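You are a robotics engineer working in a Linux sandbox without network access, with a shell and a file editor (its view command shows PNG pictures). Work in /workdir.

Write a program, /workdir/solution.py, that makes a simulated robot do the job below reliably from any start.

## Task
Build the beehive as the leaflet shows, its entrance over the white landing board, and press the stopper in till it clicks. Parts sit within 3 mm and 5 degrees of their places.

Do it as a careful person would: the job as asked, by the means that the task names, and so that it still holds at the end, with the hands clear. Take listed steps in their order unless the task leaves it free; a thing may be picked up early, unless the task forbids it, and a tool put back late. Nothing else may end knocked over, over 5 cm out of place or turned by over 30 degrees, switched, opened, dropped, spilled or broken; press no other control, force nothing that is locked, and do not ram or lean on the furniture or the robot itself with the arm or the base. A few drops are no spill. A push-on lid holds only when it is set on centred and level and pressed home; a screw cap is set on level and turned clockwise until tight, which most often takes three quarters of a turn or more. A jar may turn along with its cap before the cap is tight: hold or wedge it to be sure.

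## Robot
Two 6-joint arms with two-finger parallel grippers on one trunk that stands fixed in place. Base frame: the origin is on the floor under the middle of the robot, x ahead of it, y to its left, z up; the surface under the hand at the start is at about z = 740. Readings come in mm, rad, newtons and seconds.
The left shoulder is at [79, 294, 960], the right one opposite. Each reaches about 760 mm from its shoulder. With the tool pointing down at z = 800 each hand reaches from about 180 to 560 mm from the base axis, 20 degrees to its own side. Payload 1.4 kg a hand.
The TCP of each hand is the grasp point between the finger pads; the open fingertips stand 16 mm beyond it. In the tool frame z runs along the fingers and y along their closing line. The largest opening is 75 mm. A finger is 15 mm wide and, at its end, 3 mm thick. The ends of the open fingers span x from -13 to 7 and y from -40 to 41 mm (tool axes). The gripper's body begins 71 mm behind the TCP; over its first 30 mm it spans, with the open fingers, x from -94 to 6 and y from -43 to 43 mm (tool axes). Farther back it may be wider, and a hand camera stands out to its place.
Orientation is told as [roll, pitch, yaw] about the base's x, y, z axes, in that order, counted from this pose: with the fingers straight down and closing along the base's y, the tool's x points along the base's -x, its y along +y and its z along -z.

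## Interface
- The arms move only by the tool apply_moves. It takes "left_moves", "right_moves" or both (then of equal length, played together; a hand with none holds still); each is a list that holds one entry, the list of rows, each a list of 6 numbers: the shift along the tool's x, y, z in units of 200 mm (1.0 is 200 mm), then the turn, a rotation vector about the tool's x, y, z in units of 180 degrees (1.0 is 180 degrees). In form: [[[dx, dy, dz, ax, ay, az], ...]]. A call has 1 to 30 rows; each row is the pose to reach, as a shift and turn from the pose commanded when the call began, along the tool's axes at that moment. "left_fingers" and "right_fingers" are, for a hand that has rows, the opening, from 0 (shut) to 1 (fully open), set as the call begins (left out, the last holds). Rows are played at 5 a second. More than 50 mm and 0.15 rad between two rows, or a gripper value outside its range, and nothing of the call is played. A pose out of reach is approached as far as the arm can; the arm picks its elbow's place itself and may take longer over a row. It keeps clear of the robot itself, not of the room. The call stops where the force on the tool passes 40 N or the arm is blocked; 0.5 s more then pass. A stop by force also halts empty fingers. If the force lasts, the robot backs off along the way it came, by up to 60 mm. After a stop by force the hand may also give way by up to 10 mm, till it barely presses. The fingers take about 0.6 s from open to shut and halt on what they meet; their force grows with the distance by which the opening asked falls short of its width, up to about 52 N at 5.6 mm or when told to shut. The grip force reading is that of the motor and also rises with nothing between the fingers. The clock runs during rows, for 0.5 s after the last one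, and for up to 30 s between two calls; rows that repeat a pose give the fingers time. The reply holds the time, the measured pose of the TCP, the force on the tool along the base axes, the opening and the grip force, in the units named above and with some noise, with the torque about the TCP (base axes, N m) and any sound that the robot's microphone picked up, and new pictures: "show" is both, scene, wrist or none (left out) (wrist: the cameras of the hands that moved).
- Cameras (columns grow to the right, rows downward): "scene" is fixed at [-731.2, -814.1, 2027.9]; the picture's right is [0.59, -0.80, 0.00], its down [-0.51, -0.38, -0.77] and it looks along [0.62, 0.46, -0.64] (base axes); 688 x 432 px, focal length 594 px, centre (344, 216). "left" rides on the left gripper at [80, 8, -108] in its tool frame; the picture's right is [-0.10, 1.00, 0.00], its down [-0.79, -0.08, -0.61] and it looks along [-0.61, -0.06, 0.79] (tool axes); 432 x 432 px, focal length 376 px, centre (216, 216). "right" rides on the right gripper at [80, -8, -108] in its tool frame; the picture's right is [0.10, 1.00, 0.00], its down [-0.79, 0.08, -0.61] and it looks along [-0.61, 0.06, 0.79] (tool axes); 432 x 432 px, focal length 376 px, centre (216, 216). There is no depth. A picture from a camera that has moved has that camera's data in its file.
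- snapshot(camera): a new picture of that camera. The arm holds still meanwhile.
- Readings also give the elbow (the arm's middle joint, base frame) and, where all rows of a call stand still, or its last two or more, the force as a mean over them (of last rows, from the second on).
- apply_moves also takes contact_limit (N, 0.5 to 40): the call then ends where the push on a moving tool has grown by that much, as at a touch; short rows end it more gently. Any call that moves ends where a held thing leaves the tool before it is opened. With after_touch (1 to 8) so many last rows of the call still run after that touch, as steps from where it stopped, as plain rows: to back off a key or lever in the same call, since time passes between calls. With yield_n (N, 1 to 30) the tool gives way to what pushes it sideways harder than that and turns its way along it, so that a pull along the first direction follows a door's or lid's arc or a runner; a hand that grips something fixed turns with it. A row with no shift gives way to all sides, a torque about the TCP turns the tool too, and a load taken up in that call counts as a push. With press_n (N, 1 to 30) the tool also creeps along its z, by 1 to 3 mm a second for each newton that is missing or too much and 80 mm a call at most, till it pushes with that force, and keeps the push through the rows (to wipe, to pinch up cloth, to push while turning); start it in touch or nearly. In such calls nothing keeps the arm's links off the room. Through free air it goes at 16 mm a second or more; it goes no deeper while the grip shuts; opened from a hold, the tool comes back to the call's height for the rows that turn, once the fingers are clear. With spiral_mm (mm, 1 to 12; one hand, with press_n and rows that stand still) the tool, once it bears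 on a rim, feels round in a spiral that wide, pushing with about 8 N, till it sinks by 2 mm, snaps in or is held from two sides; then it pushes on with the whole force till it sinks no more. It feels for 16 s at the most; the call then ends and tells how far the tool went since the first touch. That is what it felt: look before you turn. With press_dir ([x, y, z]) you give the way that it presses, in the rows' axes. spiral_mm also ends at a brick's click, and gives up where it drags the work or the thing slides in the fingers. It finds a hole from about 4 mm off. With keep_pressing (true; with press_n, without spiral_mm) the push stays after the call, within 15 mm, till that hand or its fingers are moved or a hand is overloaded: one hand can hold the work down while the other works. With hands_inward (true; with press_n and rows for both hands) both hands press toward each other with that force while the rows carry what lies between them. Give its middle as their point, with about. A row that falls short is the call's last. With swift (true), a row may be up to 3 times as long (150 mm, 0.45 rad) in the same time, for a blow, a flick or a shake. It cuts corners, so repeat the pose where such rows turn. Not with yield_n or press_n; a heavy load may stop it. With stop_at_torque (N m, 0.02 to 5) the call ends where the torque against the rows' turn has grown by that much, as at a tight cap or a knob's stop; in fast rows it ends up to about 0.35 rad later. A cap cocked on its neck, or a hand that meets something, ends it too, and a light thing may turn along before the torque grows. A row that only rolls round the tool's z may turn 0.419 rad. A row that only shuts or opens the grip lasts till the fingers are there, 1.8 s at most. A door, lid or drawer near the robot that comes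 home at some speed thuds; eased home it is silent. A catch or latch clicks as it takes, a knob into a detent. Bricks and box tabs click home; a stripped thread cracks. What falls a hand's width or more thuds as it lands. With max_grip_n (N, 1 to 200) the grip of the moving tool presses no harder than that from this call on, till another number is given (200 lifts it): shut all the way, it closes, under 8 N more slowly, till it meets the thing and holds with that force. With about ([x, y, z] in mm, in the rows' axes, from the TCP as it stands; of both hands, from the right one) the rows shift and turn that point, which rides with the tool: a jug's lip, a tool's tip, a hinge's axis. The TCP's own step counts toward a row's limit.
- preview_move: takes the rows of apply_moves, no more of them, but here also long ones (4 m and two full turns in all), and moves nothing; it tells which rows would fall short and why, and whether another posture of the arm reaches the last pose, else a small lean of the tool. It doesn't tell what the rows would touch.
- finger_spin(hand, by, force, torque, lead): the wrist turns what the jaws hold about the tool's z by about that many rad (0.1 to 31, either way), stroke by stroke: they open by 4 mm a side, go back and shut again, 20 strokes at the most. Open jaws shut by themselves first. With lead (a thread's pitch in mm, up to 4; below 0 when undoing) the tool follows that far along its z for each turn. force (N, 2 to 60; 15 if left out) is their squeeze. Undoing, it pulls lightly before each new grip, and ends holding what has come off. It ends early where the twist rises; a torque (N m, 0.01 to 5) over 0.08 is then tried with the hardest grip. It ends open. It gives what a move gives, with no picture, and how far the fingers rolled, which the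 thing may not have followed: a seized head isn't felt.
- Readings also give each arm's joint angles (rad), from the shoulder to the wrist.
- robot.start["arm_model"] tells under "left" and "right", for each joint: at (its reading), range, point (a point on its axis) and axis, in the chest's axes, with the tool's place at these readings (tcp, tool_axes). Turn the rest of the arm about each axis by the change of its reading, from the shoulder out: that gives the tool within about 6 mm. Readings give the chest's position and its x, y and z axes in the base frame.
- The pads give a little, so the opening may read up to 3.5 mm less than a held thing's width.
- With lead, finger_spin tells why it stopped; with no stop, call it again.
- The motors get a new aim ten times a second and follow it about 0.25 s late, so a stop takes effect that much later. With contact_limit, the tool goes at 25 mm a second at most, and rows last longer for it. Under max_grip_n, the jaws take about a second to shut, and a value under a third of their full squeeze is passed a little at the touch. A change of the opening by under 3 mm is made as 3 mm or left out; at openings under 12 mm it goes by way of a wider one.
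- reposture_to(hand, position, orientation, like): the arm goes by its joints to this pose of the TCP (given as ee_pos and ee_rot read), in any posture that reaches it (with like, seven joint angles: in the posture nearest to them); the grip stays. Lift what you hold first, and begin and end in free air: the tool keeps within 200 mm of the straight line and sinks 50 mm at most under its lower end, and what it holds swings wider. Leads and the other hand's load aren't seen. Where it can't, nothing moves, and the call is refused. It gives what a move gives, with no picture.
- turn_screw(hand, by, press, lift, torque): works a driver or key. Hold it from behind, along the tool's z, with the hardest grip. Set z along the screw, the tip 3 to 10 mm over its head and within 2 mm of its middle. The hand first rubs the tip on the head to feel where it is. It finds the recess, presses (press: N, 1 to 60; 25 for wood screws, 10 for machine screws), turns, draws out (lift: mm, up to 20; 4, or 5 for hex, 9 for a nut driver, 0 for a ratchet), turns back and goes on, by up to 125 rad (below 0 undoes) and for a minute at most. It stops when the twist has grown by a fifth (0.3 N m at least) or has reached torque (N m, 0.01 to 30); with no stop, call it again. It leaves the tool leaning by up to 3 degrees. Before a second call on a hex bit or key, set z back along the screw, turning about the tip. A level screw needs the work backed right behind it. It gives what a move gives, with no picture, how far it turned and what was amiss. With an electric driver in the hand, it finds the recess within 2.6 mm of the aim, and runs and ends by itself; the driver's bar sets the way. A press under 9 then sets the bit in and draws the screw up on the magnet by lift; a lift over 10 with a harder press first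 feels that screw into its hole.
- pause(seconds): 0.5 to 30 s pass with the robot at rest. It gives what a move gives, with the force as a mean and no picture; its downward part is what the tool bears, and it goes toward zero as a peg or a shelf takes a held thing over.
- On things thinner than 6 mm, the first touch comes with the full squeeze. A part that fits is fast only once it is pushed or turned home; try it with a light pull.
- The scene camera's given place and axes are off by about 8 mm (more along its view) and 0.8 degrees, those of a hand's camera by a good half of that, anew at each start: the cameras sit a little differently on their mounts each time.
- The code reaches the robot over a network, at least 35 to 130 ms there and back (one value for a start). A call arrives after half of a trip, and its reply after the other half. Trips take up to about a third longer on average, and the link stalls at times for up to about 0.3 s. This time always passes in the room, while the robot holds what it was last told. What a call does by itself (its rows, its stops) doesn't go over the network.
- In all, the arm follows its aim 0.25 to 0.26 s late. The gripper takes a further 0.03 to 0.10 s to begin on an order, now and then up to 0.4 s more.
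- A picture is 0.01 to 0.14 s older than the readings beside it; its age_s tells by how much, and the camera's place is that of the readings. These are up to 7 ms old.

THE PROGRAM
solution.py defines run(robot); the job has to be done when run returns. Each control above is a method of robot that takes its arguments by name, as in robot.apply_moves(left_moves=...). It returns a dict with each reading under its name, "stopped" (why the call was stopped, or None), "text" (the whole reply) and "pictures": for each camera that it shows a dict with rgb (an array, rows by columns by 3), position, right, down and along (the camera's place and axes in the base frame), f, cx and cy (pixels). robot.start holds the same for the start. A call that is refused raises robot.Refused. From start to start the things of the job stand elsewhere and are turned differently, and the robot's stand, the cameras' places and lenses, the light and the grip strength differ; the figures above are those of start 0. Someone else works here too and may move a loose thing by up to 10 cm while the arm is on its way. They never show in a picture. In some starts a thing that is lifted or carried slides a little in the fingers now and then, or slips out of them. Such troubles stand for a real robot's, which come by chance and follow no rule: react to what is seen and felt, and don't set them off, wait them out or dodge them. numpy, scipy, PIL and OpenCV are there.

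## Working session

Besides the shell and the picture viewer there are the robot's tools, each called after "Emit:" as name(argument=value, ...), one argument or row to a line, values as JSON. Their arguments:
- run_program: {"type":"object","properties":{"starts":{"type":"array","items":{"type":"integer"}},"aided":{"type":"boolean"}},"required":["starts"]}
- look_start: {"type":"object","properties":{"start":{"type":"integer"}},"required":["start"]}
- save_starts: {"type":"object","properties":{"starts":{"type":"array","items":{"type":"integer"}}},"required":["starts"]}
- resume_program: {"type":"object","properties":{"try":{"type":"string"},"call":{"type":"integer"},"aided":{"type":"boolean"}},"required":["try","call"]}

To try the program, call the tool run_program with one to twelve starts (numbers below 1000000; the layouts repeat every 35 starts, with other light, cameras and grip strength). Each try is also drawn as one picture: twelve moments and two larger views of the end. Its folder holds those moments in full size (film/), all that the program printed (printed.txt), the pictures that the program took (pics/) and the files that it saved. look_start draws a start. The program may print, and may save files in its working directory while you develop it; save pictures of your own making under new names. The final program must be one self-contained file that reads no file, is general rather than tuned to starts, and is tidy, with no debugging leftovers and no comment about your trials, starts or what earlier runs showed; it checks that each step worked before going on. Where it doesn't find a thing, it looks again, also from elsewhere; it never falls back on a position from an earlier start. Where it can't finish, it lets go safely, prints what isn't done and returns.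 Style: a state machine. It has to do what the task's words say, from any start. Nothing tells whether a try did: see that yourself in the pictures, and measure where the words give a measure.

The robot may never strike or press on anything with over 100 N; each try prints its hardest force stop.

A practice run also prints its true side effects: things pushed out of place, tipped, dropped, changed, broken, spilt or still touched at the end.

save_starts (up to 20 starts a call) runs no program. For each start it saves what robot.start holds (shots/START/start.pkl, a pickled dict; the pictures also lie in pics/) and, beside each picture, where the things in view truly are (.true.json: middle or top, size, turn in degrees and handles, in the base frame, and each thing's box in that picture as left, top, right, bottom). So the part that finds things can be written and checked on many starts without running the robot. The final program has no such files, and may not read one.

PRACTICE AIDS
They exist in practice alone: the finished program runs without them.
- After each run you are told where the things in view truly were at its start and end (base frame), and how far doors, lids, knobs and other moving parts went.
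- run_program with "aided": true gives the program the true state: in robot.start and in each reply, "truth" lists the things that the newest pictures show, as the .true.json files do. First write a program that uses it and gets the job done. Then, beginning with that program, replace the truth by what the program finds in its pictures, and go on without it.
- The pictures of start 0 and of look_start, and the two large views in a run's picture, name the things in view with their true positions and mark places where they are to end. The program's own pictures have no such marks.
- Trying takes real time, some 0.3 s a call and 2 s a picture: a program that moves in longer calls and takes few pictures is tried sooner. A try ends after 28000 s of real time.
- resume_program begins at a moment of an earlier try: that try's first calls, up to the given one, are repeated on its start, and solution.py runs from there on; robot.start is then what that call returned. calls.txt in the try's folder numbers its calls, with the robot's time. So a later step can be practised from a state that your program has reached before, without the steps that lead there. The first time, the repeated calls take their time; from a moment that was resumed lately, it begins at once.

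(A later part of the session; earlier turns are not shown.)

```bash
cd /workdir; cat dev/src/h_task.py
```

```text
# ---------------------------------------------------------------- the job

# Where each hand looks over the table: x, y, z, bearing, tilt in degrees. The first is its place of rest.
SURVEY = {
    "left": ((215, 520, 985, 0.2, 0), (320, 540, 1005, 0.15, 8), (370, 340, 1005, 0, 8),
             (235, 340, 985, 0, -3), (235, 110, 985, -0.1, -3), (350, 110, 1005, -0.1, 8)),
    "right": ((225, -430, 985, 0, -2), (370, -430, 1005, 0, 8), (370, -250, 1005, 0, 8),
              (235, -250, 985, 0, -3), (225, -80, 985, 0.15, -2), (330, -70, 1005, 0.1, 8)),
}
# Offsets of the tries to find a seat's mouth: along the camera's view, where it is least sure, and across.
FEELS = np.array([(0, 0), (0, 0), (-1.7, 0), (1.7, 0), (0, 1.5), (0, -1.5), (-3.2, 0), (3.2, 0)])
PRESS_FORCES = {SPOUT: (4.5,), STOPPER: (14, 20, 25, 30, 35, 39, 43)}
TOW_FORCE = 0.8
SEAT_PLAY = np.array([0.6, 0.6, 0.15, 0.002, 0.002, 0.007])
# The spout hangs nose down in the play of its hole, in which it can slide and roll.
SPOUT_SAG, SPOUT_PLAY = lift(-1.5) @ turn(X, 0.06), np.array([0.5, 2.5, 0.3, 0.008, 0.04, 0.02])


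class State(enum.Enum):
    SURVEY = "survey"
    CLEAR = "clear"
    CHOOSE = "choose"
    FIND = "find"
    EXAMINE = "examine"
    TOW = "tow"
    APPROACH = "approach"
    GRASP = "grasp"
    CARRY = "carry"
    ALIGN = "align"
    INSERT = "insert"
    PARK = "park"
    RELEASE = "release"
    CHECK = "check"
    PRESS = "press"
    SQUARE = "square"
    LOST = "lost"
    FINISH = "finish"


# How often one step may come to these states. The hands are empty in all of them.
PATIENCE = {State.FIND: 5, State.EXAMINE: 10, State.TOW: 6, State.APPROACH: 14, State.PRESS: 5, State.SQUARE: 5}


class Builder:
    """The state machine. Each state is a method that returns the next one."""

    def __init__(self, robot):
        self.scene = Scene(robot)
        self.belief, self.planner = self.scene.belief, Planner(self.scene)
        self.part = self.leg = self.view = None
        self.late_parts = [thing for thing in self.scene.things if thing.kind in LATE_HEIGHTS]
        self.begin_step()

    def run(self, state=State.SURVEY):
        while state is not None:
            DEBUG and TRACE(self, state)
            self.visits[state] += 1
            if self.visits[state] > PATIENCE.get(state, np.inf):
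                state = State.FINISH
            state = getattr(self, state.value)()

    def begin_step(self):
        self.visits, self.feels = collections.Counter(), 0
        self.grips_tried, self.eyes_tried, self.places_tried = [], [], []

    def steps_left(self):
        return ASSEMBLY[len(self.scene.hive()) - 1:]

    def seat(self):
        """The part that takes the next one, and the pose of that one in its frame."""
        _, taker, place = self.steps_left()[0]
        return next(thing for thing in self.scene.hive() if thing.kind is taker), shift(place)

    # ---- moves

    @staticmethod
    def post(arm, number):
        *place, bearing, tilt = SURVEY[arm.side][number]
        return solve_joints(arm.root, tool_pose(place, bearing, rad(tilt))) + arm.errors[0]

    def retire(self, arm):
        """Take an arm to its place of rest."""
        for _ in range(3):
            if norm(arm.joints - self.post(arm, 0)) > 0.2:
                arm.follow(self.planner.path(arm, self.post(arm, 0), arm.opening)[0])
                arm.rest()

    def travel(self, arm, joints, opening=None, show=False):
        """Take an arm anywhere, with the other one out of the way. Tells whether it got there."""
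        joints = arm.within_limits(joints)
        self.retire(self.scene.other(arm))
        for _ in range(2):
            path, free = self.planner.path(arm, joints, max(arm.opening, opening or 0))
            if not free:
                break
            arm.follow(path, 0.7 if arm.load else 1.0, opening=opening, show=show)
            if arm.load and not self.holding():
                break
            if norm(arm.joints - joints) < 0.12:
                return True
        return False

    @staticmethod
    def line(arm, tool, count=12):
        """Joint angles along the straight way from where the tool is to a pose."""
        step = as_step(inv(arm.pose) @ tool)
        tools = np.array([arm.pose @ as_pose(share * step) for share in np.linspace(0, 1, count + 1)[1:]])
        return arm.within_limits(arm.solve(tools))

    def reach(self, arm, tool, tolerance=np.inf):
        """Go straight to a pose close by and come to rest there."""
        path = self.line(arm, tool)
        arm.follow(path, 0.35)
        for _ in range(3):
            arm.settle(path[-1], show=True)
            if norm(arm.pose[:3, 3] - tool[:3, 3]) < tolerance:
                break

    def withdraw(self, arm):
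        """Draw the fingers up and away, and look at what they leave."""
        arm.follow(self.line(arm, shift(HOVER * upward(arm.pose)) @ arm.pose), 0.35, show=True)
        return self.look(arm)

    def look(self, arm):
        """Study the arm's newest picture. Gives what it tells of the part in hand or in question."""
        if arm.side not in arm.reply["pictures"]:
            arm.play([arm.aim], show=True)
        if arm.side not in arm.reply["pictures"]:
            return Verdict.HIDDEN
        self.view = self.scene.observe(arm, [self.part, self.scene.top()])
        return self.view.verdicts[self.part]

    def look_at(self, distance, merit=None):
        """Look at where the part is, or was, from a side not yet tried."""
        target = self.part.shape.middle(self.part.pose)
        arm, joints = self.planner.viewpoint(target, distance, merit, self.eyes_tried)
        if arm is None:
            return Verdict.HIDDEN
        self.eyes_tried.append((chain(arm.parent.pose, joints)[-1] @ arm.camera.local)[:3, 3])
        return self.look(arm) if self.travel(arm, joints, FULL_OPENING, show=True) else Verdict.HIDDEN

    def holding(self):
        return abs(self.leg.arm.opening - self.leg.width + 1) < 5

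    def depth(self):
        """How far the part has to travel into the place that it is bound for."""
        return 0 if self.leg.base is WORLD else self.part.kind.depth

    def misplacement(self, goal):
        """The part's shift and turn from a pose, leaving out a turn that makes no difference."""
        gap = inv(goal) @ self.part.pose
        turns = self.part.kind.turns
        spare = np.round(heading(gap) * turns / (2 * np.pi)) * 2 * np.pi / turns if turns else heading(gap)
        return as_step(gap @ turn(Z, -spare))

    def shortfall(self):
        """How far the part still has to go into its seat."""
        return -self.misplacement(self.leg.goal())[:3] @ self.part.kind.entry

    def tool_for(self, back):
        """The tool's pose that holds the part so far back from its goal."""
        return shift(-back * self.leg.way(self.part.kind)) @ self.leg.goal() @ inv(self.part.local)

    def ease(self, back, force, aside=np.zeros(3), hold=6, **options):
        """Take the part to so far back from its goal with rocking joints, and then push it on."""
        arm, tool = self.leg.arm, shift(aside) @ self.tool_for(back)
        path = self.line(arm, tool, 3 + int(norm(tool[:3, 3] - arm.pose[:3, 3]) / 3))
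        pushes = np.r_[np.zeros(len(path)), np.minimum(np.arange(1, hold + 4) / hold, 1)]
        arm.sway(np.vstack([path, [path[-1]] * (hold + 3)]), [1.7] * (len(path) + hold) + [1.3, 0.8, 0],
                 np.outer(pushes, force * self.leg.way(self.part.kind)), **options)

    def let_go(self):
        """Allow for the part settling in its seat once nothing touches it."""
        part, leg = self.part, self.leg
        if part.kind is SPOUT:
            leg.place = self.seat()[1] @ SPOUT_SAG
            self.belief.restart(part, leg.goal(), ANYHOW)
            self.belief.rehang(part, leg.base)
            self.belief.absorb(leg.base, part, leg.place, np.diag(SPOUT_PLAY ** -2), np.zeros(6))
        else:
            self.belief.loosen(part, [1, 1, 1.5, 0.02, 0.02, 0.02])

    # ---- states

    def survey(self):
        """Look over the whole table with both hands."""
        views = []
        for arm in self.scene.arms[::-1]:
            for number, post in enumerate(SURVEY[arm.side]):
                self.travel(arm, self.post(arm, number), FULL_OPENING if post[-1] > 5 else 0, show=True)
                if arm.side in arm.reply["pictures"]:
                    views.append(View(arm))
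        present = [(arm.motors, arm.sense) for arm in self.scene.arms]
        self.scene.digest_survey(views)
        for arm, (motors, arm.sense) in zip(self.scene.arms, present):
            arm.arrive(motors)
        return State.CHOOSE

    def clear(self):
        """While the hive is low, move aside a part that it would shut in later."""
        self.part = self.late_parts.pop()
        self.leg = self.planner.clearing(self.part) if self.part.known and self.scene.floor.known else None
        DEBUG and self.leg and print('  clearing', self.leg.arm.side, 'to', self.leg.place[:2, 3])
        return State.CHOOSE if self.leg is None else State.APPROACH

    def choose(self):
        """Pick the next part and plan how to carry it."""
        if self.late_parts:
            return State.CLEAR
        if not self.steps_left():
            return State.FINISH
        parts = [thing for thing in self.scene.things if thing.kind is self.steps_left()[0][0] and not thing.seated]
        for self.part in (self.scene.top(), max(parts, key=lambda thing: (thing.known, thing is self.part))):
            if not self.part.known:
                return State.FIND
            if not self.part.facing_known():
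                return State.EXAMINE
        base, seat = self.seat()
        error = self.misplacement(base.pose @ seat)
        if self.part.kind is SPOUT and norm(error[:3]) < SPOUT.depth and norm(error[3:]) < 0.6:
            return State.PRESS
        self.leg = self.planner.first_leg(self.part, base, seat, self.grips_tried)
        if self.leg is None:
            return State.TOW
        DEBUG and print(self.leg.arm.side, 'tilt %.0f' % np.degrees(TILTS[self.leg.choice[1] % len(TILTS)]), 'hold', self.leg.choice[1] // len(TILTS), 'to', 'seat' if self.leg.base else self.leg.place[:2, 3])
        return State.APPROACH

    def find(self):
        """Look round where the part last was, then over the whole table."""
        part, attempt = self.part, self.visits[State.FIND]
        for distance in (300, 330, 250) if part.pose[Z, 3] > 0 else ():
            if self.look_at(distance) is Verdict.SEEN:
                self.eyes_tried = []
                return State.CHOOSE
        for arm in sorted(self.scene.arms, key=lambda arm: (arm.hand > 0) == (part in self.scene.small)):
            for number in range(len(SURVEY[arm.side])):
                aside = np.array([0.15, 0, 0, 0, 0, 0]) * (-1) ** attempt
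                self.travel(arm, self.post(arm, number) + aside, FULL_OPENING * (attempt % 2), show=True)
                if self.look(arm) is Verdict.SEEN:
                    return State.CHOOSE
        part.fallen = not part.seated
        return State.CHOOSE

    def examine(self):
        """Look at a part from where its pegs and its ends show."""
        def ends_on(eye):
            return 3 * abs(unit(carry(inv(self.part.pose), eye[None])[0])[Y])

        self.look_at(260, ends_on)
        return State.CHOOSE

    def tow(self):
        """Draw a part that no grip reaches nearer, with the shut fingertips bearing lightly behind it."""
        part = self.part
        for _ in range(2):
            before, (arm, tools) = part.pose, self.planner.puller(part)
            if arm is None or not self.travel(arm, arm.solve(lift(30) @ tools[0]), 0, show=True):
                part.known = False
                return State.FIND
            if self.look(arm) is not Verdict.SEEN or norm((part.pose - before)[:3, 3]) > 30:
                return State.CHOOSE
        DEBUG and print('  seen', (part.pose - before)[:3, 3])
        self.reach(arm, lift(8) @ shift((part.pose - before)[:3, 3]) @ tools[0])
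        if self.look(arm) is not Verdict.GONE and norm((part.pose - before)[:3, 3]) < 12:
            first, last = shift((part.pose - before)[:3, 3]) @ tools
            for tool in (first, last):
                path = self.line(arm, tool)
                arm.follow(path + arm.give(path[-1], -TOW_FORCE * AXES[Z]), 0.15)
            path = self.line(arm, last @ shift([0, 0, -25]))
            arm.sway(path, [1.5] * len(path))
            self.belief.restart(part, shift((last - first)[:3, 3] * (1, 1, 0)) @ part.pose, ON_TABLE)
            part.fallen = part.kind.core is not None
        self.withdraw(arm)
        return State.CHOOSE

    def approach(self):
        """Bring the open fingers round the part, making sure at each stop that it is still there."""
        arm, part, grip = self.leg.arm, self.part, self.leg.grip
        before, up, confirmed = part.pose, upward(part.pose @ grip), False
        clear = min(((carry(before, part.shape.points) - (before @ grip)[:3, 3]) @ up).max() + 24, HOVER)
        if not self.travel(arm, arm.solve(shift(HOVER * up) @ before @ grip), self.leg.width + OPEN_GAP, show=True):
            self.grips_tried.append(self.leg.choice)
            return State.CHOOSE
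        for height in (clear, 0):
            verdict = self.look(arm)
            moved = as_step(inv(before) @ part.pose)
            DEBUG and print('  seen', verdict.name, moved * D6)
            if not part.known or norm(moved[:3]) > 12 or part.kind.turns and abs(moved[5]) > 0.2:
                return State.CHOOSE
            confirmed = verdict is Verdict.SEEN or confirmed and verdict is Verdict.HIDDEN
            if not (height or confirmed):
                self.grips_tried.append(self.leg.choice)
                part.known = False
                return State.FIND
            if not part.kind.turns:
                self.belief.reframe(part, turn(Z, -moved[5]))
            self.reach(arm, shift(height * up) @ part.pose @ grip, np.inf if height else 2.2)
        return State.GRASP

    def grasp(self):
        """Shut the fingers, lift the part and see how it lies in them."""
        arm, part, grip = self.leg.arm, self.part, self.leg.grip
        self.look(arm)
        between = part.known and norm((part.pose @ grip)[:3, 3] - arm.pose[:3, 3]) < 6
        DEBUG and print('  off grip', self.view.verdicts[part].name, as_step(inv(part.pose @ grip) @ arm.pose) * D6)
        if between:
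            arm.set_fingers(0)
        if not (between and self.holding()):
            self.grips_tried.append(self.leg.choice)
            arm.set_fingers(self.leg.width + OPEN_GAP)
            self.scene.unsettle(part)
            self.withdraw(arm)
            return State.CHOOSE
        self.scene.take(arm, part, grip)
        DEBUG and setattr(self, 'local', part.local)
        overhang = 5 - TRUNK.distance(carry(lift(35) @ part.pose, part.shape.points)).min()
        if overhang > 0:
            arm.follow(self.line(arm, shift([overhang, 0, 2]) @ arm.pose), 0.2)
        arm.follow(self.line(arm, lift(35) @ arm.pose), 0.3, show=True)
        if not self.holding():
            return State.LOST
        verdict, self.feels = self.look(arm), 0
        DEBUG and print('  in hand', verdict.name, arm.opening, as_step(part.local @ inv(self.local)) * D6)
        return State.PARK if verdict is Verdict.AMISS and self.visits[State.PARK] < 2 else State.CARRY

    def carry(self):
        """Take the part over its goal, by way of a place from which to see that the hive is still there."""
        arm, scene, goal = self.leg.arm, self.scene, self.leg.goal()
        hover = lift(30) @ self.tool_for(self.depth() + 8)
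        if self.leg.base is WORLD:
            if not self.travel(arm, arm.solve(hover)) and self.holding():
                if self.visits[State.PARK] < 8:
                    return State.PARK
                arm.follow(self.planner.path(arm, arm.solve(hover), arm.opening)[0], 0.3)
            return State.ALIGN if self.holding() else State.LOST
        lookout = self.planner.lookout(self.view, hover)
        arrived = self.travel(arm, arm.solve(lookout), show=True)
        if not self.holding():
            return State.LOST
        self.look(arm)
        verdicts = [self.view.verdicts.get(thing) for thing in scene.large if thing.seated]
        DEBUG and print('  carried', arrived, (lookout - hover)[:3, 3], self.view.verdicts[self.part].name, [v.name[0] for v in verdicts], as_step(inv(goal) @ self.leg.goal()) * D6)
        if Verdict.SEEN not in verdicts and set(verdicts) != {Verdict.HIDDEN} and self.visits[State.PARK] < 2:
            scene.top().known = False
        if not (arrived and scene.top().known and scene.top().facing_known() and self.planner.allows(self.leg)):
            return State.PARK
        if norm(self.leg.goal()[:3, 3] - goal[:3, 3]) > 15 and self.visits[State.CARRY] < 20:
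            return State.CARRY
        if lookout is not hover:
            arrived = self.travel(arm, arm.solve(lift(30) @ self.tool_for(self.depth() + 8)))
        if not self.holding():
            return State.LOST
        return State.ALIGN if arrived else State.PARK

    def align(self):
        """Hold the part just short of its seat, and measure it and the hive in one picture."""
        arm, kind, back = self.leg.arm, self.part.kind, self.depth() + (6 if self.leg.base is WORLD else 4)
        rise = self.planner.rise_to_see(arm, self.tool_for(back))
        arm.follow(self.line(arm, lift(rise) @ self.tool_for(back)), 0.3)
        for _ in range(4):
            arm.settle(arm.within_limits(arm.solve(lift(rise) @ self.tool_for(back))), show=True)
            if not self.holding():
                return State.LOST
            self.look(arm)
            error = self.misplacement(lift(rise) @ self.leg.goal())
            DEBUG and print('  align', rise or '', self.view.verdicts[self.part].name[0], self.leg.base and self.view.verdicts[self.leg.base].name[0], error * D6, '+-', np.sqrt(np.diag(self.belief.doubt(self.leg.base, self.part)))[:3], TRUTH(self))
            if self.leg.base is WORLD:
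                return State.INSERT
            if not self.scene.top().known:
                return State.PARK
            if norm(np.cross(error[:3], kind.entry)) < 2.5 and norm(error[3:]) < 0.02:
                break
            if norm(error[:3]) > back + 8 or norm(error[3:]) > 0.08:
                arm.follow(self.line(arm, lift(rise + 12) @ self.tool_for(back + 4)), 0.3)
        if rise:
            arm.follow(self.line(arm, self.tool_for(back)), 0.2)
            arm.settle(arm.solve(self.tool_for(back)))
        return State.INSERT if self.planner.allows(self.leg) else State.PARK

    def insert(self):
        """Feel for the seat's mouth with a light push; once the part is in it, take it home."""
        arm, kind = self.leg.arm, self.part.kind
        if self.leg.base is WORLD:
            self.ease(-1, 2 + 10 * kind.mass, hold=2)
            return State.RELEASE
        force, way = 4.0 if kind.entry[Z] else 2.0, self.leg.way(kind)
        across = unit(np.cross(way, arm.pose[:3, 3] - arm.camera.pose[:3, 3]))
        if self.shortfall() > kind.depth / 2:
            self.ease(kind.depth - 3, force, FEELS[self.feels] @ np.array([np.cross(across, way), across]))
        DEBUG and print('  mouth', self.misplacement(self.leg.goal()) * D6, TRUTH(self))
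        if self.holding() and self.shortfall() < kind.depth - 3:
            for force in (force + 10 * kind.mass,) if kind.entry[Z] else (3, 4, 5):
                self.ease(0 if kind.entry[Z] else -2, force, hold=3, show=True)
                self.look(arm)
                DEBUG and print('  home', self.misplacement(self.leg.goal()) * D6, TRUTH(self))
                if not self.holding() or self.shortfall() < 1:
                    break
            if self.holding() and self.shortfall() < (3 if kind.back is None else kind.depth / 2):
                return State.RELEASE
        if not self.holding():
            return State.LOST
        self.feels += 1
        return State.ALIGN if self.feels < len(FEELS) else State.PARK

    def park(self):
        """Put the held part down on the table, to take it anew."""
        arm = self.leg.arm
        if self.shortfall() < self.depth() + 6 and norm(self.misplacement(self.leg.goal())[:3]) < 30:
            arm.follow(self.line(arm, shift(-self.depth() * self.leg.way(self.part.kind)) @ arm.pose), 0.3)
        self.grips_tried.append(self.leg.choice)
        self.leg = self.planner.parking(self.leg, self.places_tried)
        self.places_tried.append(self.leg.place[:3, 3])
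        return State.CARRY

    def release(self):
        """Let go of the part without dragging it."""
        arm, part = self.leg.arm, self.part
        self.belief.rehang(part, self.leg.base)
        arm.load = None
        arm.arrive(arm.motors)
        arm.sway([arm.joints] * 4, [1.2, 1.0, 0.6, 0])
        arm.set_fingers(self.leg.width + RELEASE_GAP)
        if self.leg.base is WORLD:
            gap = part.pose @ inv(self.leg.place)
            pose = turn(Z, heading(gap)) @ self.leg.place
            pose[:2, 3] = part.pose[:2, 3]
            self.belief.restart(part, pose, ON_TABLE / [5, 5, 1, 1, 1, 3])
            part.fallen = lean(pose) > 0.01
            part.known = not part.fallen
        else:
            self.let_go()
        self.withdraw(arm)
        return State.CHOOSE if self.leg.base is WORLD else State.CHECK

    def check(self):
        """Measure the released part against its seat."""
        part, kind, leg = self.part, self.part.kind, self.leg
        verdicts, outward = [self.view.verdicts.get(part)], unit(1.5 * AXES[Z] - leg.way(kind))
        while len(verdicts) < 4 and Verdict.SEEN not in verdicts:
            verdicts.append(self.look_at(220, lambda eye: 8 * unit(eye - part.pose[:3, 3]) @ outward))
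        error = self.misplacement(leg.goal())
        DEBUG and print('  check', [v.name[0] for v in verdicts], error * D6, TRUTH(self))
        if Verdict.SEEN not in verdicts and Verdict.GONE in verdicts:
            return State.LOST
        aside = norm(np.cross(error[:3], kind.entry))
        if kind.back is None:
            if self.shortfall() > 3.5 or aside > 4 or norm(error[3:]) * part.shape.radius() > 5:
                self.belief.rehang(part, WORLD)
                part.fallen = True
                return State.CHOOSE
            self.belief.absorb(leg.base, part, part.local @ inv(as_pose(error)), np.diag(SEAT_PLAY ** -2), np.zeros(6))
        elif self.shortfall() > kind.depth - 3 or aside > 6:
            return State.LOST
        elif kind is STOPPER:
            if not any(arm.clicked for arm in self.scene.arms):
                return State.PRESS
        elif self.shortfall() > 4:
            return State.PRESS
        elif (self.visits[State.PRESS] > self.visits[State.SQUARE]
              or max(self.shortfall() / 1.1, norm(error[3:]) / 0.06) > 1 + 0.4 * self.visits[State.SQUARE]):
            return State.SQUARE
        print(f"{leg.arm.reply['clock']:.0f} s: the {kind.name} is in its place.")
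        part.seated, part.fallen = True, False
        self.begin_step()
        for arm in self.scene.arms:
            arm.clicked = False
        return State.CHOOSE

    def press(self):
        """Push the part home with the shut fingertips; the stopper harder and harder, till it clicks."""
        part, way = self.part, self.leg.way(self.part.kind)

        def spot():
            return carry(part.pose, np.array([part.kind.back]))[0]

        arm, tool = self.planner.pusher(spot(), way, max(PRESS_FORCES[part.kind]))
        if arm is None:
            return State.CHECK
        DEBUG and print('  pusher', arm.side, 'tilt %.0f' % np.degrees(lean(tool @ DOWN)))
        touch = shift(-spot()) @ tool
        if not self.travel(arm, arm.solve(shift(spot() - 15 * way + (0, 0, 30)) @ touch), 0, show=True):
            return State.CHECK
        self.look(arm)
        self.reach(arm, shift(spot() - 12 * way) @ touch)
        self.look(arm)
        self.reach(arm, shift(spot() - 3 * way) @ touch, 1.5)
        joints, pushed = arm.solve(shift(spot() + self.shortfall() * way) @ touch), 0
        for force in PRESS_FORCES[part.kind]:
            whole = arm.sway([joints] * 7, [1.0] * 6 + [0], np.outer(np.r_[np.linspace(pushed, force, 6), force], way))
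            pushed = force * whole
            DEBUG and print('  press', force, as_step(inv(shift(spot()) @ touch) @ arm.pose) * D6, arm.reply[arm.side + '_ft_force'])
            if arm.clicked or not whole:
                break
        arm.sway([joints] * 8, [0] * 8, np.outer(np.linspace(pushed, 0, 8), way))
        arm.follow(self.line(arm, shift(spot() - 12 * way) @ touch), 0.3)
        self.let_go()
        self.withdraw(arm)
        return State.CHECK

    def square(self):
        """Take the spout again where it hangs, which turns it square, to push it on. It binds if it is pulled."""
        arm, leg = self.leg.arm, self.leg
        leg.place = self.seat()[1]

        def tool(height):
            pose = shift(-(self.shortfall() + 1) * leg.way(SPOUT)) @ leg.goal() @ leg.grip
            return shift(height * upward(pose)) @ pose

        if not self.travel(arm, arm.solve(tool(HOVER)), leg.width + OPEN_GAP, show=True):
            return State.CHECK
        for height in (25, 0):
            self.look(arm)
            self.reach(arm, tool(height), np.inf if height else 1.5)
        arm.set_fingers(0)
        if not self.holding():
            return State.LOST
        self.scene.take(arm, self.part, leg.grip)
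        return State.INSERT

    def lost(self):
        """The part has left the fingers or its seat: it has to be found again."""
        part, arm = self.part, self.leg.arm
        middle = part.shape.middle(part.pose)
        tops = [thing.pose[Z, 3] + top for thing in self.scene.large for top in thing.shape.boxes[:, 1, Z]
                if thing is not part and norm(thing.pose[:2, 3] - middle[:2]) < 110]
        self.belief.restart(part, shift([*middle[:2], max([top for top in tops if top < middle[Z]] + [TABLE])]), ON_TABLE)
        arm.load, part.known, part.fallen = None, False, True
        arm.arrive(arm.motors)
        arm.set_fingers(self.leg.width + OPEN_GAP)
        self.withdraw(arm)
        return State.CHOOSE

    def finish(self):
        """Take the hands clear, and tell what is left undone."""
        for arm in self.scene.arms:
            self.retire(arm)
        for kind, _, _ in self.steps_left():
            print(f"Not done: the {kind.name} is not in its place.")
        return None


def run(robot):
    Builder(robot).run()
```

```bash
cd /workdir; cat dev/src/f_scene.py
```

```text
# ---------------------------------------------------------------- the scene

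ON_TABLE = np.array([15, 15, 0.15, 0.001, 0.001, 0.15])
ANYHOW = np.array([15, 15, 12, 0.12, 0.12, 0.15])
FIT_FREEDOM = np.diag(np.square([1, 1, 1, 0.015, 0.015, 0.015]))
GOOD_FIT, SURPRISE = 0.5, 30.0
# How a part may slide between the pads: steps of the tool's frame there.
SLIDE_SPREAD = np.array([3, 0.2, 4, 0.005, 0.12, 0.005])
SLIDES = np.array([(x, 0, z, 0, pitch, 0) for x in range(-8, 9) for z in range(-5, 13)
                   for pitch in rad(np.arange(-24, 25, 1.5))])


def least_share(distance, vague):
    """How much of a thing's outline has to be in view to measure it."""
    return max(0.4 * vague, min((distance - 200) / 300, 0.6))


class Verdict(enum.Enum):
    """What a picture tells of a thing."""
    SEEN = enum.auto()
    HIDDEN = enum.auto()        # too little of it is in view
    AMISS = enum.auto()         # the little that is in view doesn't fit
    GONE = enum.auto()


class Thing(Body):
    """A thing of the scene. It lies on the table, rides in a hand or sits in the hive."""

    def __init__(self, belief, kind):
        super().__init__(belief, None, np.eye(4), np.zeros(6))
        self.kind, self.shape = kind, kind.shape
        self.known = self.seated = self.fallen = False
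        self.votes = np.zeros(4)

    def toppled(self):
        return self.kind.core is not None and lean(self.pose) > 0.6

    def spins(self):
        """The turns about its way in that leave it looking the same. The spout is rolled only to right it."""
        if self.kind.entry[Z]:
            return turn(Z, np.linspace(0, 2 * np.pi, self.kind.turns or 24, endpoint=False))
        core = shift(self.kind.core)
        return core @ turn(Y, np.arange(4 if self.toppled() else 1) * np.pi / 2) @ inv(core)

    def facing_known(self):
        """Whether its marks have told its quarter turns apart."""
        return not self.kind.spots or self.votes[0] - self.votes[1::self.kind.turns].max() > 1.2


class View(Picture):
    """The newest picture of an arm's camera, with the state of the arm at that moment."""

    def __init__(self, arm):
        super().__init__(arm.reply["pictures"][arm.side])
        self.arm, self.camera = arm, arm.camera
        self.motors, self.sense, self.opening = arm.motors, arm.sense, arm.opening
        self.verdicts = {}

    def recall(self):
        self.arm.sense = self.sense
        self.arm.arrive(self.motors)

    def before(self, pose):
        return inv(self.camera.pose) @ pose

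    def on_level(self, pixels, height):
        """Where the rays through pixels meet a level plane."""
        pose = self.camera.pose
        rays = self.rays(pixels) @ pose[:3, :3].T
        return pose[:3, 3] + rays * (height - pose[Z, 3]) / np.minimum(rays[..., Z:], -0.01)

    def agreement(self, shape, pose, paint, free):
        """How much more of its paint lies on a shape than round it."""
        cover = self.silhouette(shape.hulls, pose)
        inner, outer = cover * free, (cv2.dilate(cover, np.ones((15, 15))) - cv2.dilate(cover, np.ones((5, 5)))) * free
        return (paint * inner).sum() / (inner.sum() + 20) - (paint * outer).sum() / (outer.sum() + 20)


class Scene:
    """What is known of the things on the table, kept up to date from the hands' pictures."""

    def __init__(self, robot):
        self.belief = Belief()
        self.arms = [Arm(robot, side, self.belief) for side in ("left", "right")]
        self.things = [Thing(self.belief, kind) for kind in (
            FLOOR, NEST, BROOD, HONEY, ROOF, LEAFLET, JAR, JAR, HOLDER, DIVIDER, SPOUT, CUP, CUP, STOPPER)]
        self.floor, self.large, self.leaflet, self.small = (
            self.things[0], self.things[:5], self.things[5], self.things[6:])
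        self.floor.seated = True
        self.table_tint = {}

    def known(self):
        return [thing for thing in self.things if thing.known or thing.parent is not WORLD]

    def hive(self):
        return [thing for thing in self.things if thing.seated]

    def top(self):
        """The uppermost large part of the hive so far."""
        return [thing for thing in self.large if thing.seated][-1]

    def other(self, arm):
        return self.arms[arm is self.arms[0]]

    def calibrate(self, arm, views):
        """Learn the table's colour in an arm's camera, and where the fingertips lie before it."""
        self.table_tint[arm] = np.median([view.tint[:150] for view in views], axis=(0, 1, 2))
        for sides in ((-1, 1), (0,)):
            alike = [view for view in views if (view.opening > 30) == (len(sides) == 2)]
            half = np.mean([view.opening for view in alike]) / 2 + FINGERTIP[Y]
            tips = np.array([(FINGERTIP[X], side * half, FINGERTIP[Z]) for side in sides])
            pixels, pose = find_fingertips(alike, len(sides)), inv(arm.camera.local)
            miss = (pixels - alike[0].project(carry(pose, tips))).ravel()
            slope = alike[0].slopes(pose, np.repeat(tips, 2, axis=0), np.tile(np.eye(2), (len(sides), 1)))
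            doubt = slope @ self.belief.doubt(arm.camera, arm) @ slope.T + 4 * np.eye(len(miss))
            if miss @ np.linalg.solve(doubt, miss) < SURPRISE:
                self.belief.absorb(arm.camera, arm, pose, slope.T @ slope / 2, slope.T @ miss / 2)

    def observe(self, arm, wanted=()):
        """Study the picture that an arm has just taken, and search it for the wanted things."""
        view = View(arm)
        self.mask_hands(view)
        things = [thing for thing in self.things if thing is not self.leaflet and (thing.known or thing in wanted)]
        self.study(view, things)
        return view

    def mask_hands(self, view):
        other = self.other(view.arm)
        view.block(hand_solids(view.opening), inv(view.camera.local), 4)
        centres, radii = arm_spheres(other.frames)
        view.block([centre + cuboid([-radius] * 3, [radius] * 3) for centre, radius in zip(centres, radii)],
                   view.before(np.eye(4)), 2)
        view.block(hand_solids(other.opening), view.before(other.pose), 6)

    def occluders(self, view, thing, but=()):
        poses = [(other.shape, view.before(other.pose)) for other in self.known() if other not in (thing, *but)]
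        return ([(shape, pose) for shape, pose in poses if norm(pose[:2, 3]) < pose[Z, 3] + 2 * shape.radius()]
                + [(TRUNK, view.before(np.eye(4)))])

    def uncovered(self, view, thing, but=()):
        """The pixels that no hand and no other known thing covers."""
        cover = np.float32(view.blocked)
        for shape, pose in self.occluders(view, thing, but):
            cover += view.silhouette(shape.solids(), pose)
        return cv2.dilate(cover, np.ones((3, 3))) == 0

    def study(self, view, things, strictness=0.0):
        """Update things from a view, and note in the view what it tells of each."""
        DEBUG > 1 and print('view', view.arm.side, view.arm.pose[:3, 3].round())
        def telling_first(thing):
            minor = thing in self.small and thing.parent is not view.arm
            return not thing.known, minor, norm(view.before(thing.pose)[:3, 3])

        for thing in sorted(things, key=telling_first):
            if view.verdicts.get(thing) is Verdict.SEEN:
                continue
            verdict = self.track(view, thing) if thing in self.known() else Verdict.GONE
            missing = verdict is Verdict.GONE or verdict is not Verdict.SEEN and not thing.known
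            if missing and (thing is self.top() or thing.parent is WORLD and not thing.seated):
                thing.known = False
                verdict = Verdict.SEEN if self.discover(view, thing, strictness) else Verdict.GONE
            if verdict is Verdict.SEEN:
                thing.known = True
                self.tell_facing(view, thing)
            view.verdicts[thing] = verdict

    def track(self, view, thing):
        """Measure a thing near its expected pose."""
        shape, pose, others = thing.shape, view.before(thing.pose), self.occluders(view, thing)
        points = view.outline(shape, pose, others)[0]
        if len(points) < 14:
            return Verdict.HIDDEN
        if thing.parent is view.arm:
            return self.track_in_hand(view, thing, others)
        doubt = self.belief.doubt(view.camera, thing)
        slope = view.slopes(pose, np.repeat(points, 2, axis=0), np.tile(np.eye(2), (len(points), 1)))
        blur = np.sqrt(((slope @ doubt) * slope).sum(1).mean())
        share = len(points) / len(view.outline(shape, pose)[0])
        distance = carry(pose, points)[:, Z].mean()
        vague = blur * distance / view.focal > 3
        if share < least_share(distance, vague):
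            return Verdict.HIDDEN
        sighting = Sighting(pose)
        if blur < 6 or not vague:
            sighting = view.fit(shape, pose, 4 * doubt + FIT_FREEDOM, others, 2 + 2 * blur)
        if sighting.quality < GOOD_FIT + 0.15:
            paint = view.paint(thing.kind.colour, self.table_tint[view.arm])
            offset, _ = view.match(shape, pose, int(min(20 + 3 * blur, 120)), paint)
            moved = doubt + np.diag(np.square(ON_TABLE * [1, 1, 1, 1, 1, 0])) / 9 * (not vague)
            start = view.shifted(pose, points.mean(0), moved, offset)
            second = view.fit(shape, start, 4 * doubt + 9 * FIT_FREEDOM, others)
            if (second.quality > sighting.quality + 0.08 and second.count > 0.6 * len(points)
                    and view.agreement(shape, second.pose, paint, self.uncovered(view, thing)) > 0.2):
                sighting = second
        DEBUG > 1 and print('   track', thing.kind.name, 'blur %.1f share %.2f q %.2f n %d' % (blur, share, sighting.quality, sighting.count), round(self.surprise(view, thing, sighting)) if sighting.count else '')
        if sighting.quality < GOOD_FIT:
            return Verdict.GONE if share > 0.45 and sighting.quality < 0.4 else Verdict.AMISS
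        if self.surprise(view, thing, sighting) > SURPRISE:
            if share < 0.2 or sighting.quality < GOOD_FIT + 0.15:
                return Verdict.AMISS
            if norm(carry(sighting.pose, points) - carry(pose, points), axis=1).mean() > 3:
                self.unsettle(thing)
        self.believe(view, thing, sighting)
        return Verdict.SEEN

    def track_in_hand(self, view, thing, others):
        """Measure a held part, which may have slid between the pads."""
        shape, pose, pads = thing.shape, view.before(thing.pose), view.arm.pose @ shift(PAD)
        self.belief.loosen(thing, SLIDE_SPREAD / 12, pads)
        doubt = 4 * self.belief.doubt(view.camera, thing) + FIT_FREEDOM
        sighting = view.fit(shape, pose, doubt, others, 3)
        slide = adjoint(inv(thing.pose) @ pads) * SLIDE_SPREAD
        trials = view.before(pads) @ shift(SLIDES[:, :3]) @ turn(Y, SLIDES[:, 4]) @ inv(pads) @ thing.pose
        ranks, sizes = view.rank(shape, pose, trials), SLIDES / SLIDE_SPREAD
        ranks *= 1 - 0.01 * (sizes ** 2).sum(1)
        needed = sighting.quality + 0.05
        for _ in range(5):
            best = ranks.argmax()
            ranks[norm(sizes - sizes[best], axis=1) < 0.6] = 0
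            other = view.fit(shape, trials[best], doubt + slide @ slide.T, others, 2)
            if other.quality > needed and other.count > 0.6 * sighting.count:
                sighting, needed = other, other.quality
        DEBUG > 1 and print('   held', thing.kind.name, 'q %.2f n %d' % (sighting.quality, sighting.count), round(self.surprise(view, thing, sighting)) if sighting.count else '', as_step(inv(view.before(pads)) @ sighting.pose @ inv(thing.pose) @ pads) * D6)
        if sighting.quality < GOOD_FIT:
            return Verdict.AMISS
        if self.surprise(view, thing, sighting) > 12:
            self.belief.loosen(thing, SLIDE_SPREAD, pads)
        self.believe(view, thing, sighting)
        return Verdict.SEEN

    def believe(self, view, thing, sighting):
        """Take in a sighting, the less the more it surprises."""
        trust = min(1, 12 / (self.surprise(view, thing, sighting) + 1))
        self.belief.absorb(view.camera, thing, sighting.pose, trust * sighting.info, trust * sighting.pull)

    def surprise(self, view, thing, sighting):
        """The squared distance, in standard deviations, between a sighting and what was expected."""
        prior = inv(self.belief.doubt(view.camera, thing) + 0.01 * FIT_FREEDOM)
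        gap = as_step(inv(view.before(thing.pose)) @ sighting.pose)
        step = np.linalg.solve(prior + sighting.info, sighting.info @ gap + sighting.pull)
        return step @ prior @ step + (step - gap) @ sighting.info @ (step - gap)

    def unsettle(self, thing):
        """Allow for a thing having moved since it was last seen."""
        if thing.parent is WORLD:
            self.belief.loosen(thing, [8, 8, 0, 0, 0, 0.1])
        else:
            self.belief.loosen(thing, [2, 2, 2, 0.04, 0.04, 0.04])
        if isinstance(thing.parent, Thing):
            self.unsettle(self.floor)

    def take(self, arm, thing, grip):
        """The fingers have shut on a thing: it rides with them, drawn flat between their pads."""
        self.belief.rehang(thing, arm)
        self.belief.loosen(thing, [1.0, 3.0, 1.0, 0.04, 0.02, 0.04], arm.pose @ shift(PAD))
        closing, pad = grip[:3, Y], grip[:3, 3]
        level = np.cross(closing, AXES[Z])
        slopes = np.array([np.r_[closing, np.cross(pad, closing)] / 0.6, np.r_[0, 0, 0, level] / 0.015,
                           np.r_[0, 0, 0, AXES[Z]] / 0.01 * bool(thing.kind.turns)])
        self.belief.absorb(arm, thing, inv(grip), slopes.T @ slopes, np.zeros(6))
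        arm.load = thing

    def discover(self, view, thing, strictness):
        """Look for a thing anywhere in a view, beginning with the patches of its colour."""
        root = self.floor if thing.seated else thing
        memory, finds = (root.local, self.belief.cov.copy()), []
        free = self.uncovered(view, thing, self.hive() * thing.seated)
        paint = view.paint(thing.kind.colour, self.table_tint[view.arm]) * free
        _, _, stats, centres = cv2.connectedComponentsWithStats(np.uint8(cv2.GaussianBlur(paint, (0, 0), 2.5) > 0.3))
        patches = np.argsort(-stats[1:, cv2.CC_STAT_AREA])[:10] + 1
        for (stances, spread), patch in itertools.product(self.ways_to_lie(thing), patches):
            self.lay_down(view, thing, centres[patch], stances[0], spread * [1, 1, 1, 1, 1, 0])
            area = view.silhouette(thing.shape.hulls, view.before(thing.pose)).sum() + 1
            if not (in_work_area(thing.pose[:3, 3]) and 0.2 < stats[patch, cv2.CC_STAT_AREA] / area < 2.2):
                continue
            trials = self.likely_poses(view, thing, stances, paint, int(0.5 * area ** 0.5) + 4)
            closer = view.project(thing.shape.middle(trials[0][0]))
            if norm(closer - centres[patch]) > 10:
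                self.lay_down(view, thing, closer, stances[0], spread * [1, 1, 1, 1, 1, 0])
                trials = trials[:2] + self.likely_poses(view, thing, stances, paint, int(0.2 * area ** 0.5) + 4)
            for pose, stance in trials:
                merit, sighting = self.verify(view, thing, pose, stance, spread, paint, free, strictness)
                if merit:
                    finds.append((merit - 0.1 * (spread is ANYHOW), sighting, stance, spread))
        if not finds:
            root.local, self.belief.cov = memory
            return False
        _, sighting, stance, spread = max(finds, key=lambda find: find[0])
        self.lay_like(view, thing, sighting.pose, stance, spread)
        self.belief.absorb(view.camera, thing, sighting.pose, sighting.info, sighting.pull)
        if thing is root:
            thing.votes = np.zeros(4)
        return True

    def ways_to_lie(self, thing):
        """Groups of poses about the vertical through the origin in which a thing may lie, each with its doubt."""
        kind = thing.kind

        def turned(level, stances, count):
            return np.array([lift(level) @ turn(Z, rad(10 * step)) @ stance
                             for stance in stances for step in range(count)])

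        upright = turned(TABLE, [kind.stance(0)], 36 // kind.turns if kind.turns else 1)
        if thing.seated and thing is not self.floor:
            return [(turned(thing.pose[Z, 3], [turn(Z, heading(thing.pose) - rad(40))], 9), ON_TABLE)]
        if not thing.fallen:
            return [(upright, ON_TABLE)]
        lowest = carry(thing.pose, thing.shape.points)[:, Z].min()
        levels = [(TABLE, ON_TABLE)] + [(lowest, ANYHOW)] * int(lowest > TABLE + 8)
        if kind.core is None:
            leaning = [kind.stance(0)] + [kind.stance(16, axis) for axis in rad(np.arange(0, 360, 45))]
            return [(upright, ON_TABLE)] + [(turned(level, leaning, len(upright)), ANYHOW) for level, _ in levels]
        return [(turned(level, [kind.stance(rest)], 36 if kind.turns or rest % 180 else 1), spread)
                for level, spread in levels for rest in kind.rests]

    def lay_down(self, view, thing, pixel, stance, spread):
        """Start a thing afresh in a stance, with its middle at a pixel; the hive goes with a seated one."""
        middle = thing.shape.middle(stance)
        pose, root = shift(view.on_level(pixel, middle[Z]) - middle) @ stance, self.floor if thing.seated else thing
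        self.belief.restart(root, pose @ inv(thing.pose) @ root.pose, spread)

    def lay_like(self, view, thing, seen, stance, spread):
        """Start a thing afresh in a stance, placed and turned like a pose before the camera."""
        self.lay_down(view, thing, view.project(thing.shape.middle(seen)),
                      turn(Z, heading(view.camera.pose @ seen @ inv(stance))) @ stance, spread)

    def likely_poses(self, view, thing, stances, paint, reach):
        """The few stances and distances in which a thing that lies in the first stance matches the picture best."""
        middle, trials = thing.shape.middle(), []
        pose, doubt = view.before(thing.pose), self.belief.doubt(view.camera, thing)
        step = 2 * (thing.pose[Z, :3] @ doubt[:3, :3] @ thing.pose[Z, :3]) ** 0.5
        for deeper in (-step, 0, step) if step * reach > pose[Z, 3] else (0,):
            placed = view.shifted(pose, middle, doubt, [0, 0, deeper])
            trials += [(*view.match(thing.shape, placed @ inv(stances[0]) @ stance, reach, paint), placed, stance)
                       for stance in stances]
        return [(view.shifted(placed, middle, doubt, offset) @ inv(stances[0]) @ stance, stance)
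                for offset, _, placed, stance in sorted(trials, key=lambda trial: -trial[1])[:4 + len(trials) // 100]]

    def verify(self, view, thing, pose, stance, spread, paint, free, strictness):
        """Fit a thing from a likely pose. Gives the merit of that find, 0 if it isn't the thing, and the fit."""
        shape = thing.shape
        self.lay_like(view, thing, pose, stance, spread)
        doubt, others = self.belief.doubt(view.camera, thing), self.occluders(view, thing)
        widest = 2.5 + view.silhouette(shape.hulls, pose).sum() ** 0.5 / 30
        sighting = view.fit(shape, pose, doubt, others, widest)
        for widest, needless in ((widest, 0.7), (widest, 0.6), (4, 1)):
            if 0.3 < sighting.quality < needless:
                sighting = view.fit(shape, sighting.pose, doubt, others, widest)
        share = sighting.count / (len(view.outline(shape, sighting.pose)[0]) + 1)
        agreement = view.agreement(shape, sighting.pose, paint, free)
        self.lay_like(view, thing, sighting.pose, stance, spread)
        DEBUG > 1 and print('     try', thing.kind.name, thing.pose[:3, 3].round(), 'lean %.0f' % np.degrees(lean(thing.pose)), 'q %.2f n %d share %.2f agree %.2f' % (sighting.quality, sighting.count, share, agreement), round(self.surprise(view, thing, sighting)) if sighting.count else '')
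        found = (sighting.quality > 0.58 + strictness and share > 0.5 + strictness and agreement > 0.25
                 and self.surprise(view, thing, sighting) < SURPRISE)
        return found * (sighting.quality + 0.3 * agreement + 0.4 * np.log(sighting.count + 1)), sighting

    def tell_facing(self, view, thing):
        """Weigh the quarter turns of a loose square thing by the marks in view."""
        if not thing.kind.spots or thing.parent is not WORLD or thing.seated and thing is not self.top():
            return
        others = self.occluders(view, thing)
        for quarter in range(4):
            pose = view.before(thing.pose @ turn(Z, quarter * np.pi / 2))
            for spot in thing.kind.spots:
                hidden = thing.shape.hides(inv(pose)[:3, 3], spot[1:], 0.5).any()
                if not hidden and view.shows(carry(pose, spot), others).all():
                    thing.votes[quarter] += view.stands_out(spot, pose)
        DEBUG > 1 and print('   votes', thing.kind.name, thing.votes)
        quarter = int(thing.votes.argmax())
        self.belief.reframe(thing, turn(Z, quarter * np.pi / 2))
        thing.votes = np.roll(thing.votes, -quarter)

    def find_leaflet(self, views):
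        """Find the line where the white sheet stands on the table."""
        rims = []
        for view in views:
            view.recall()
            white = view.paint(LEAFLET.colour, self.table_tint[view.arm]) * self.uncovered(view, self.leaflet) > 0.5
            white = cv2.morphologyEx(np.uint8(white), cv2.MORPH_OPEN, np.ones((3, 3)))
            rims += [view.on_level(rim[:, 0], TABLE)[:, :2]
                     for rim in cv2.findContours(white, cv2.RETR_EXTERNAL, cv2.CHAIN_APPROX_NONE)[0]
                     if cv2.contourArea(cv2.convexHull(rim)) > 4000]
        points = np.vstack(rims + [np.zeros((0, 2))])
        points = points[in_work_area(points)]
        trials = []
        for yaw in rad(np.arange(-135, -45, 0.5)) if len(points) else ():
            across, behind = (points @ turn(Z, yaw)[:2, :2]).T
            front = np.percentile(behind, 3)
            foot = across[abs(behind - front) < 5]
            trials.append((len(foot), turn(Z, yaw) @ shift([np.percentile(foot, [0.5, 99.5]).mean(), front, TABLE])))
        if trials:
            pose = max(trials, key=lambda trial: trial[0])[1]
            self.belief.restart(self.leaflet, pose @ turn(X, -LEAFLET_LEAN), np.zeros(6))
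            self.leaflet.known = True

    def digest_survey(self, views):
        """Work through the survey's pictures: large things first, as they show the arms' errors best."""
        for arm in self.arms:
            self.calibrate(arm, [view for view in views if view.arm is arm])
        for view in views:
            view.recall()
            self.mask_hands(view)
        for things, strictness in ((self.large, 0.15), (self.large, 0.0), (self.small, 0.15), (self.small, 0.0)):
            if things is self.small and not self.leaflet.known:
                self.find_leaflet(views)
            for view in views:
                view.recall()
                self.study(view, things, strictness)

DEBUG = False
```

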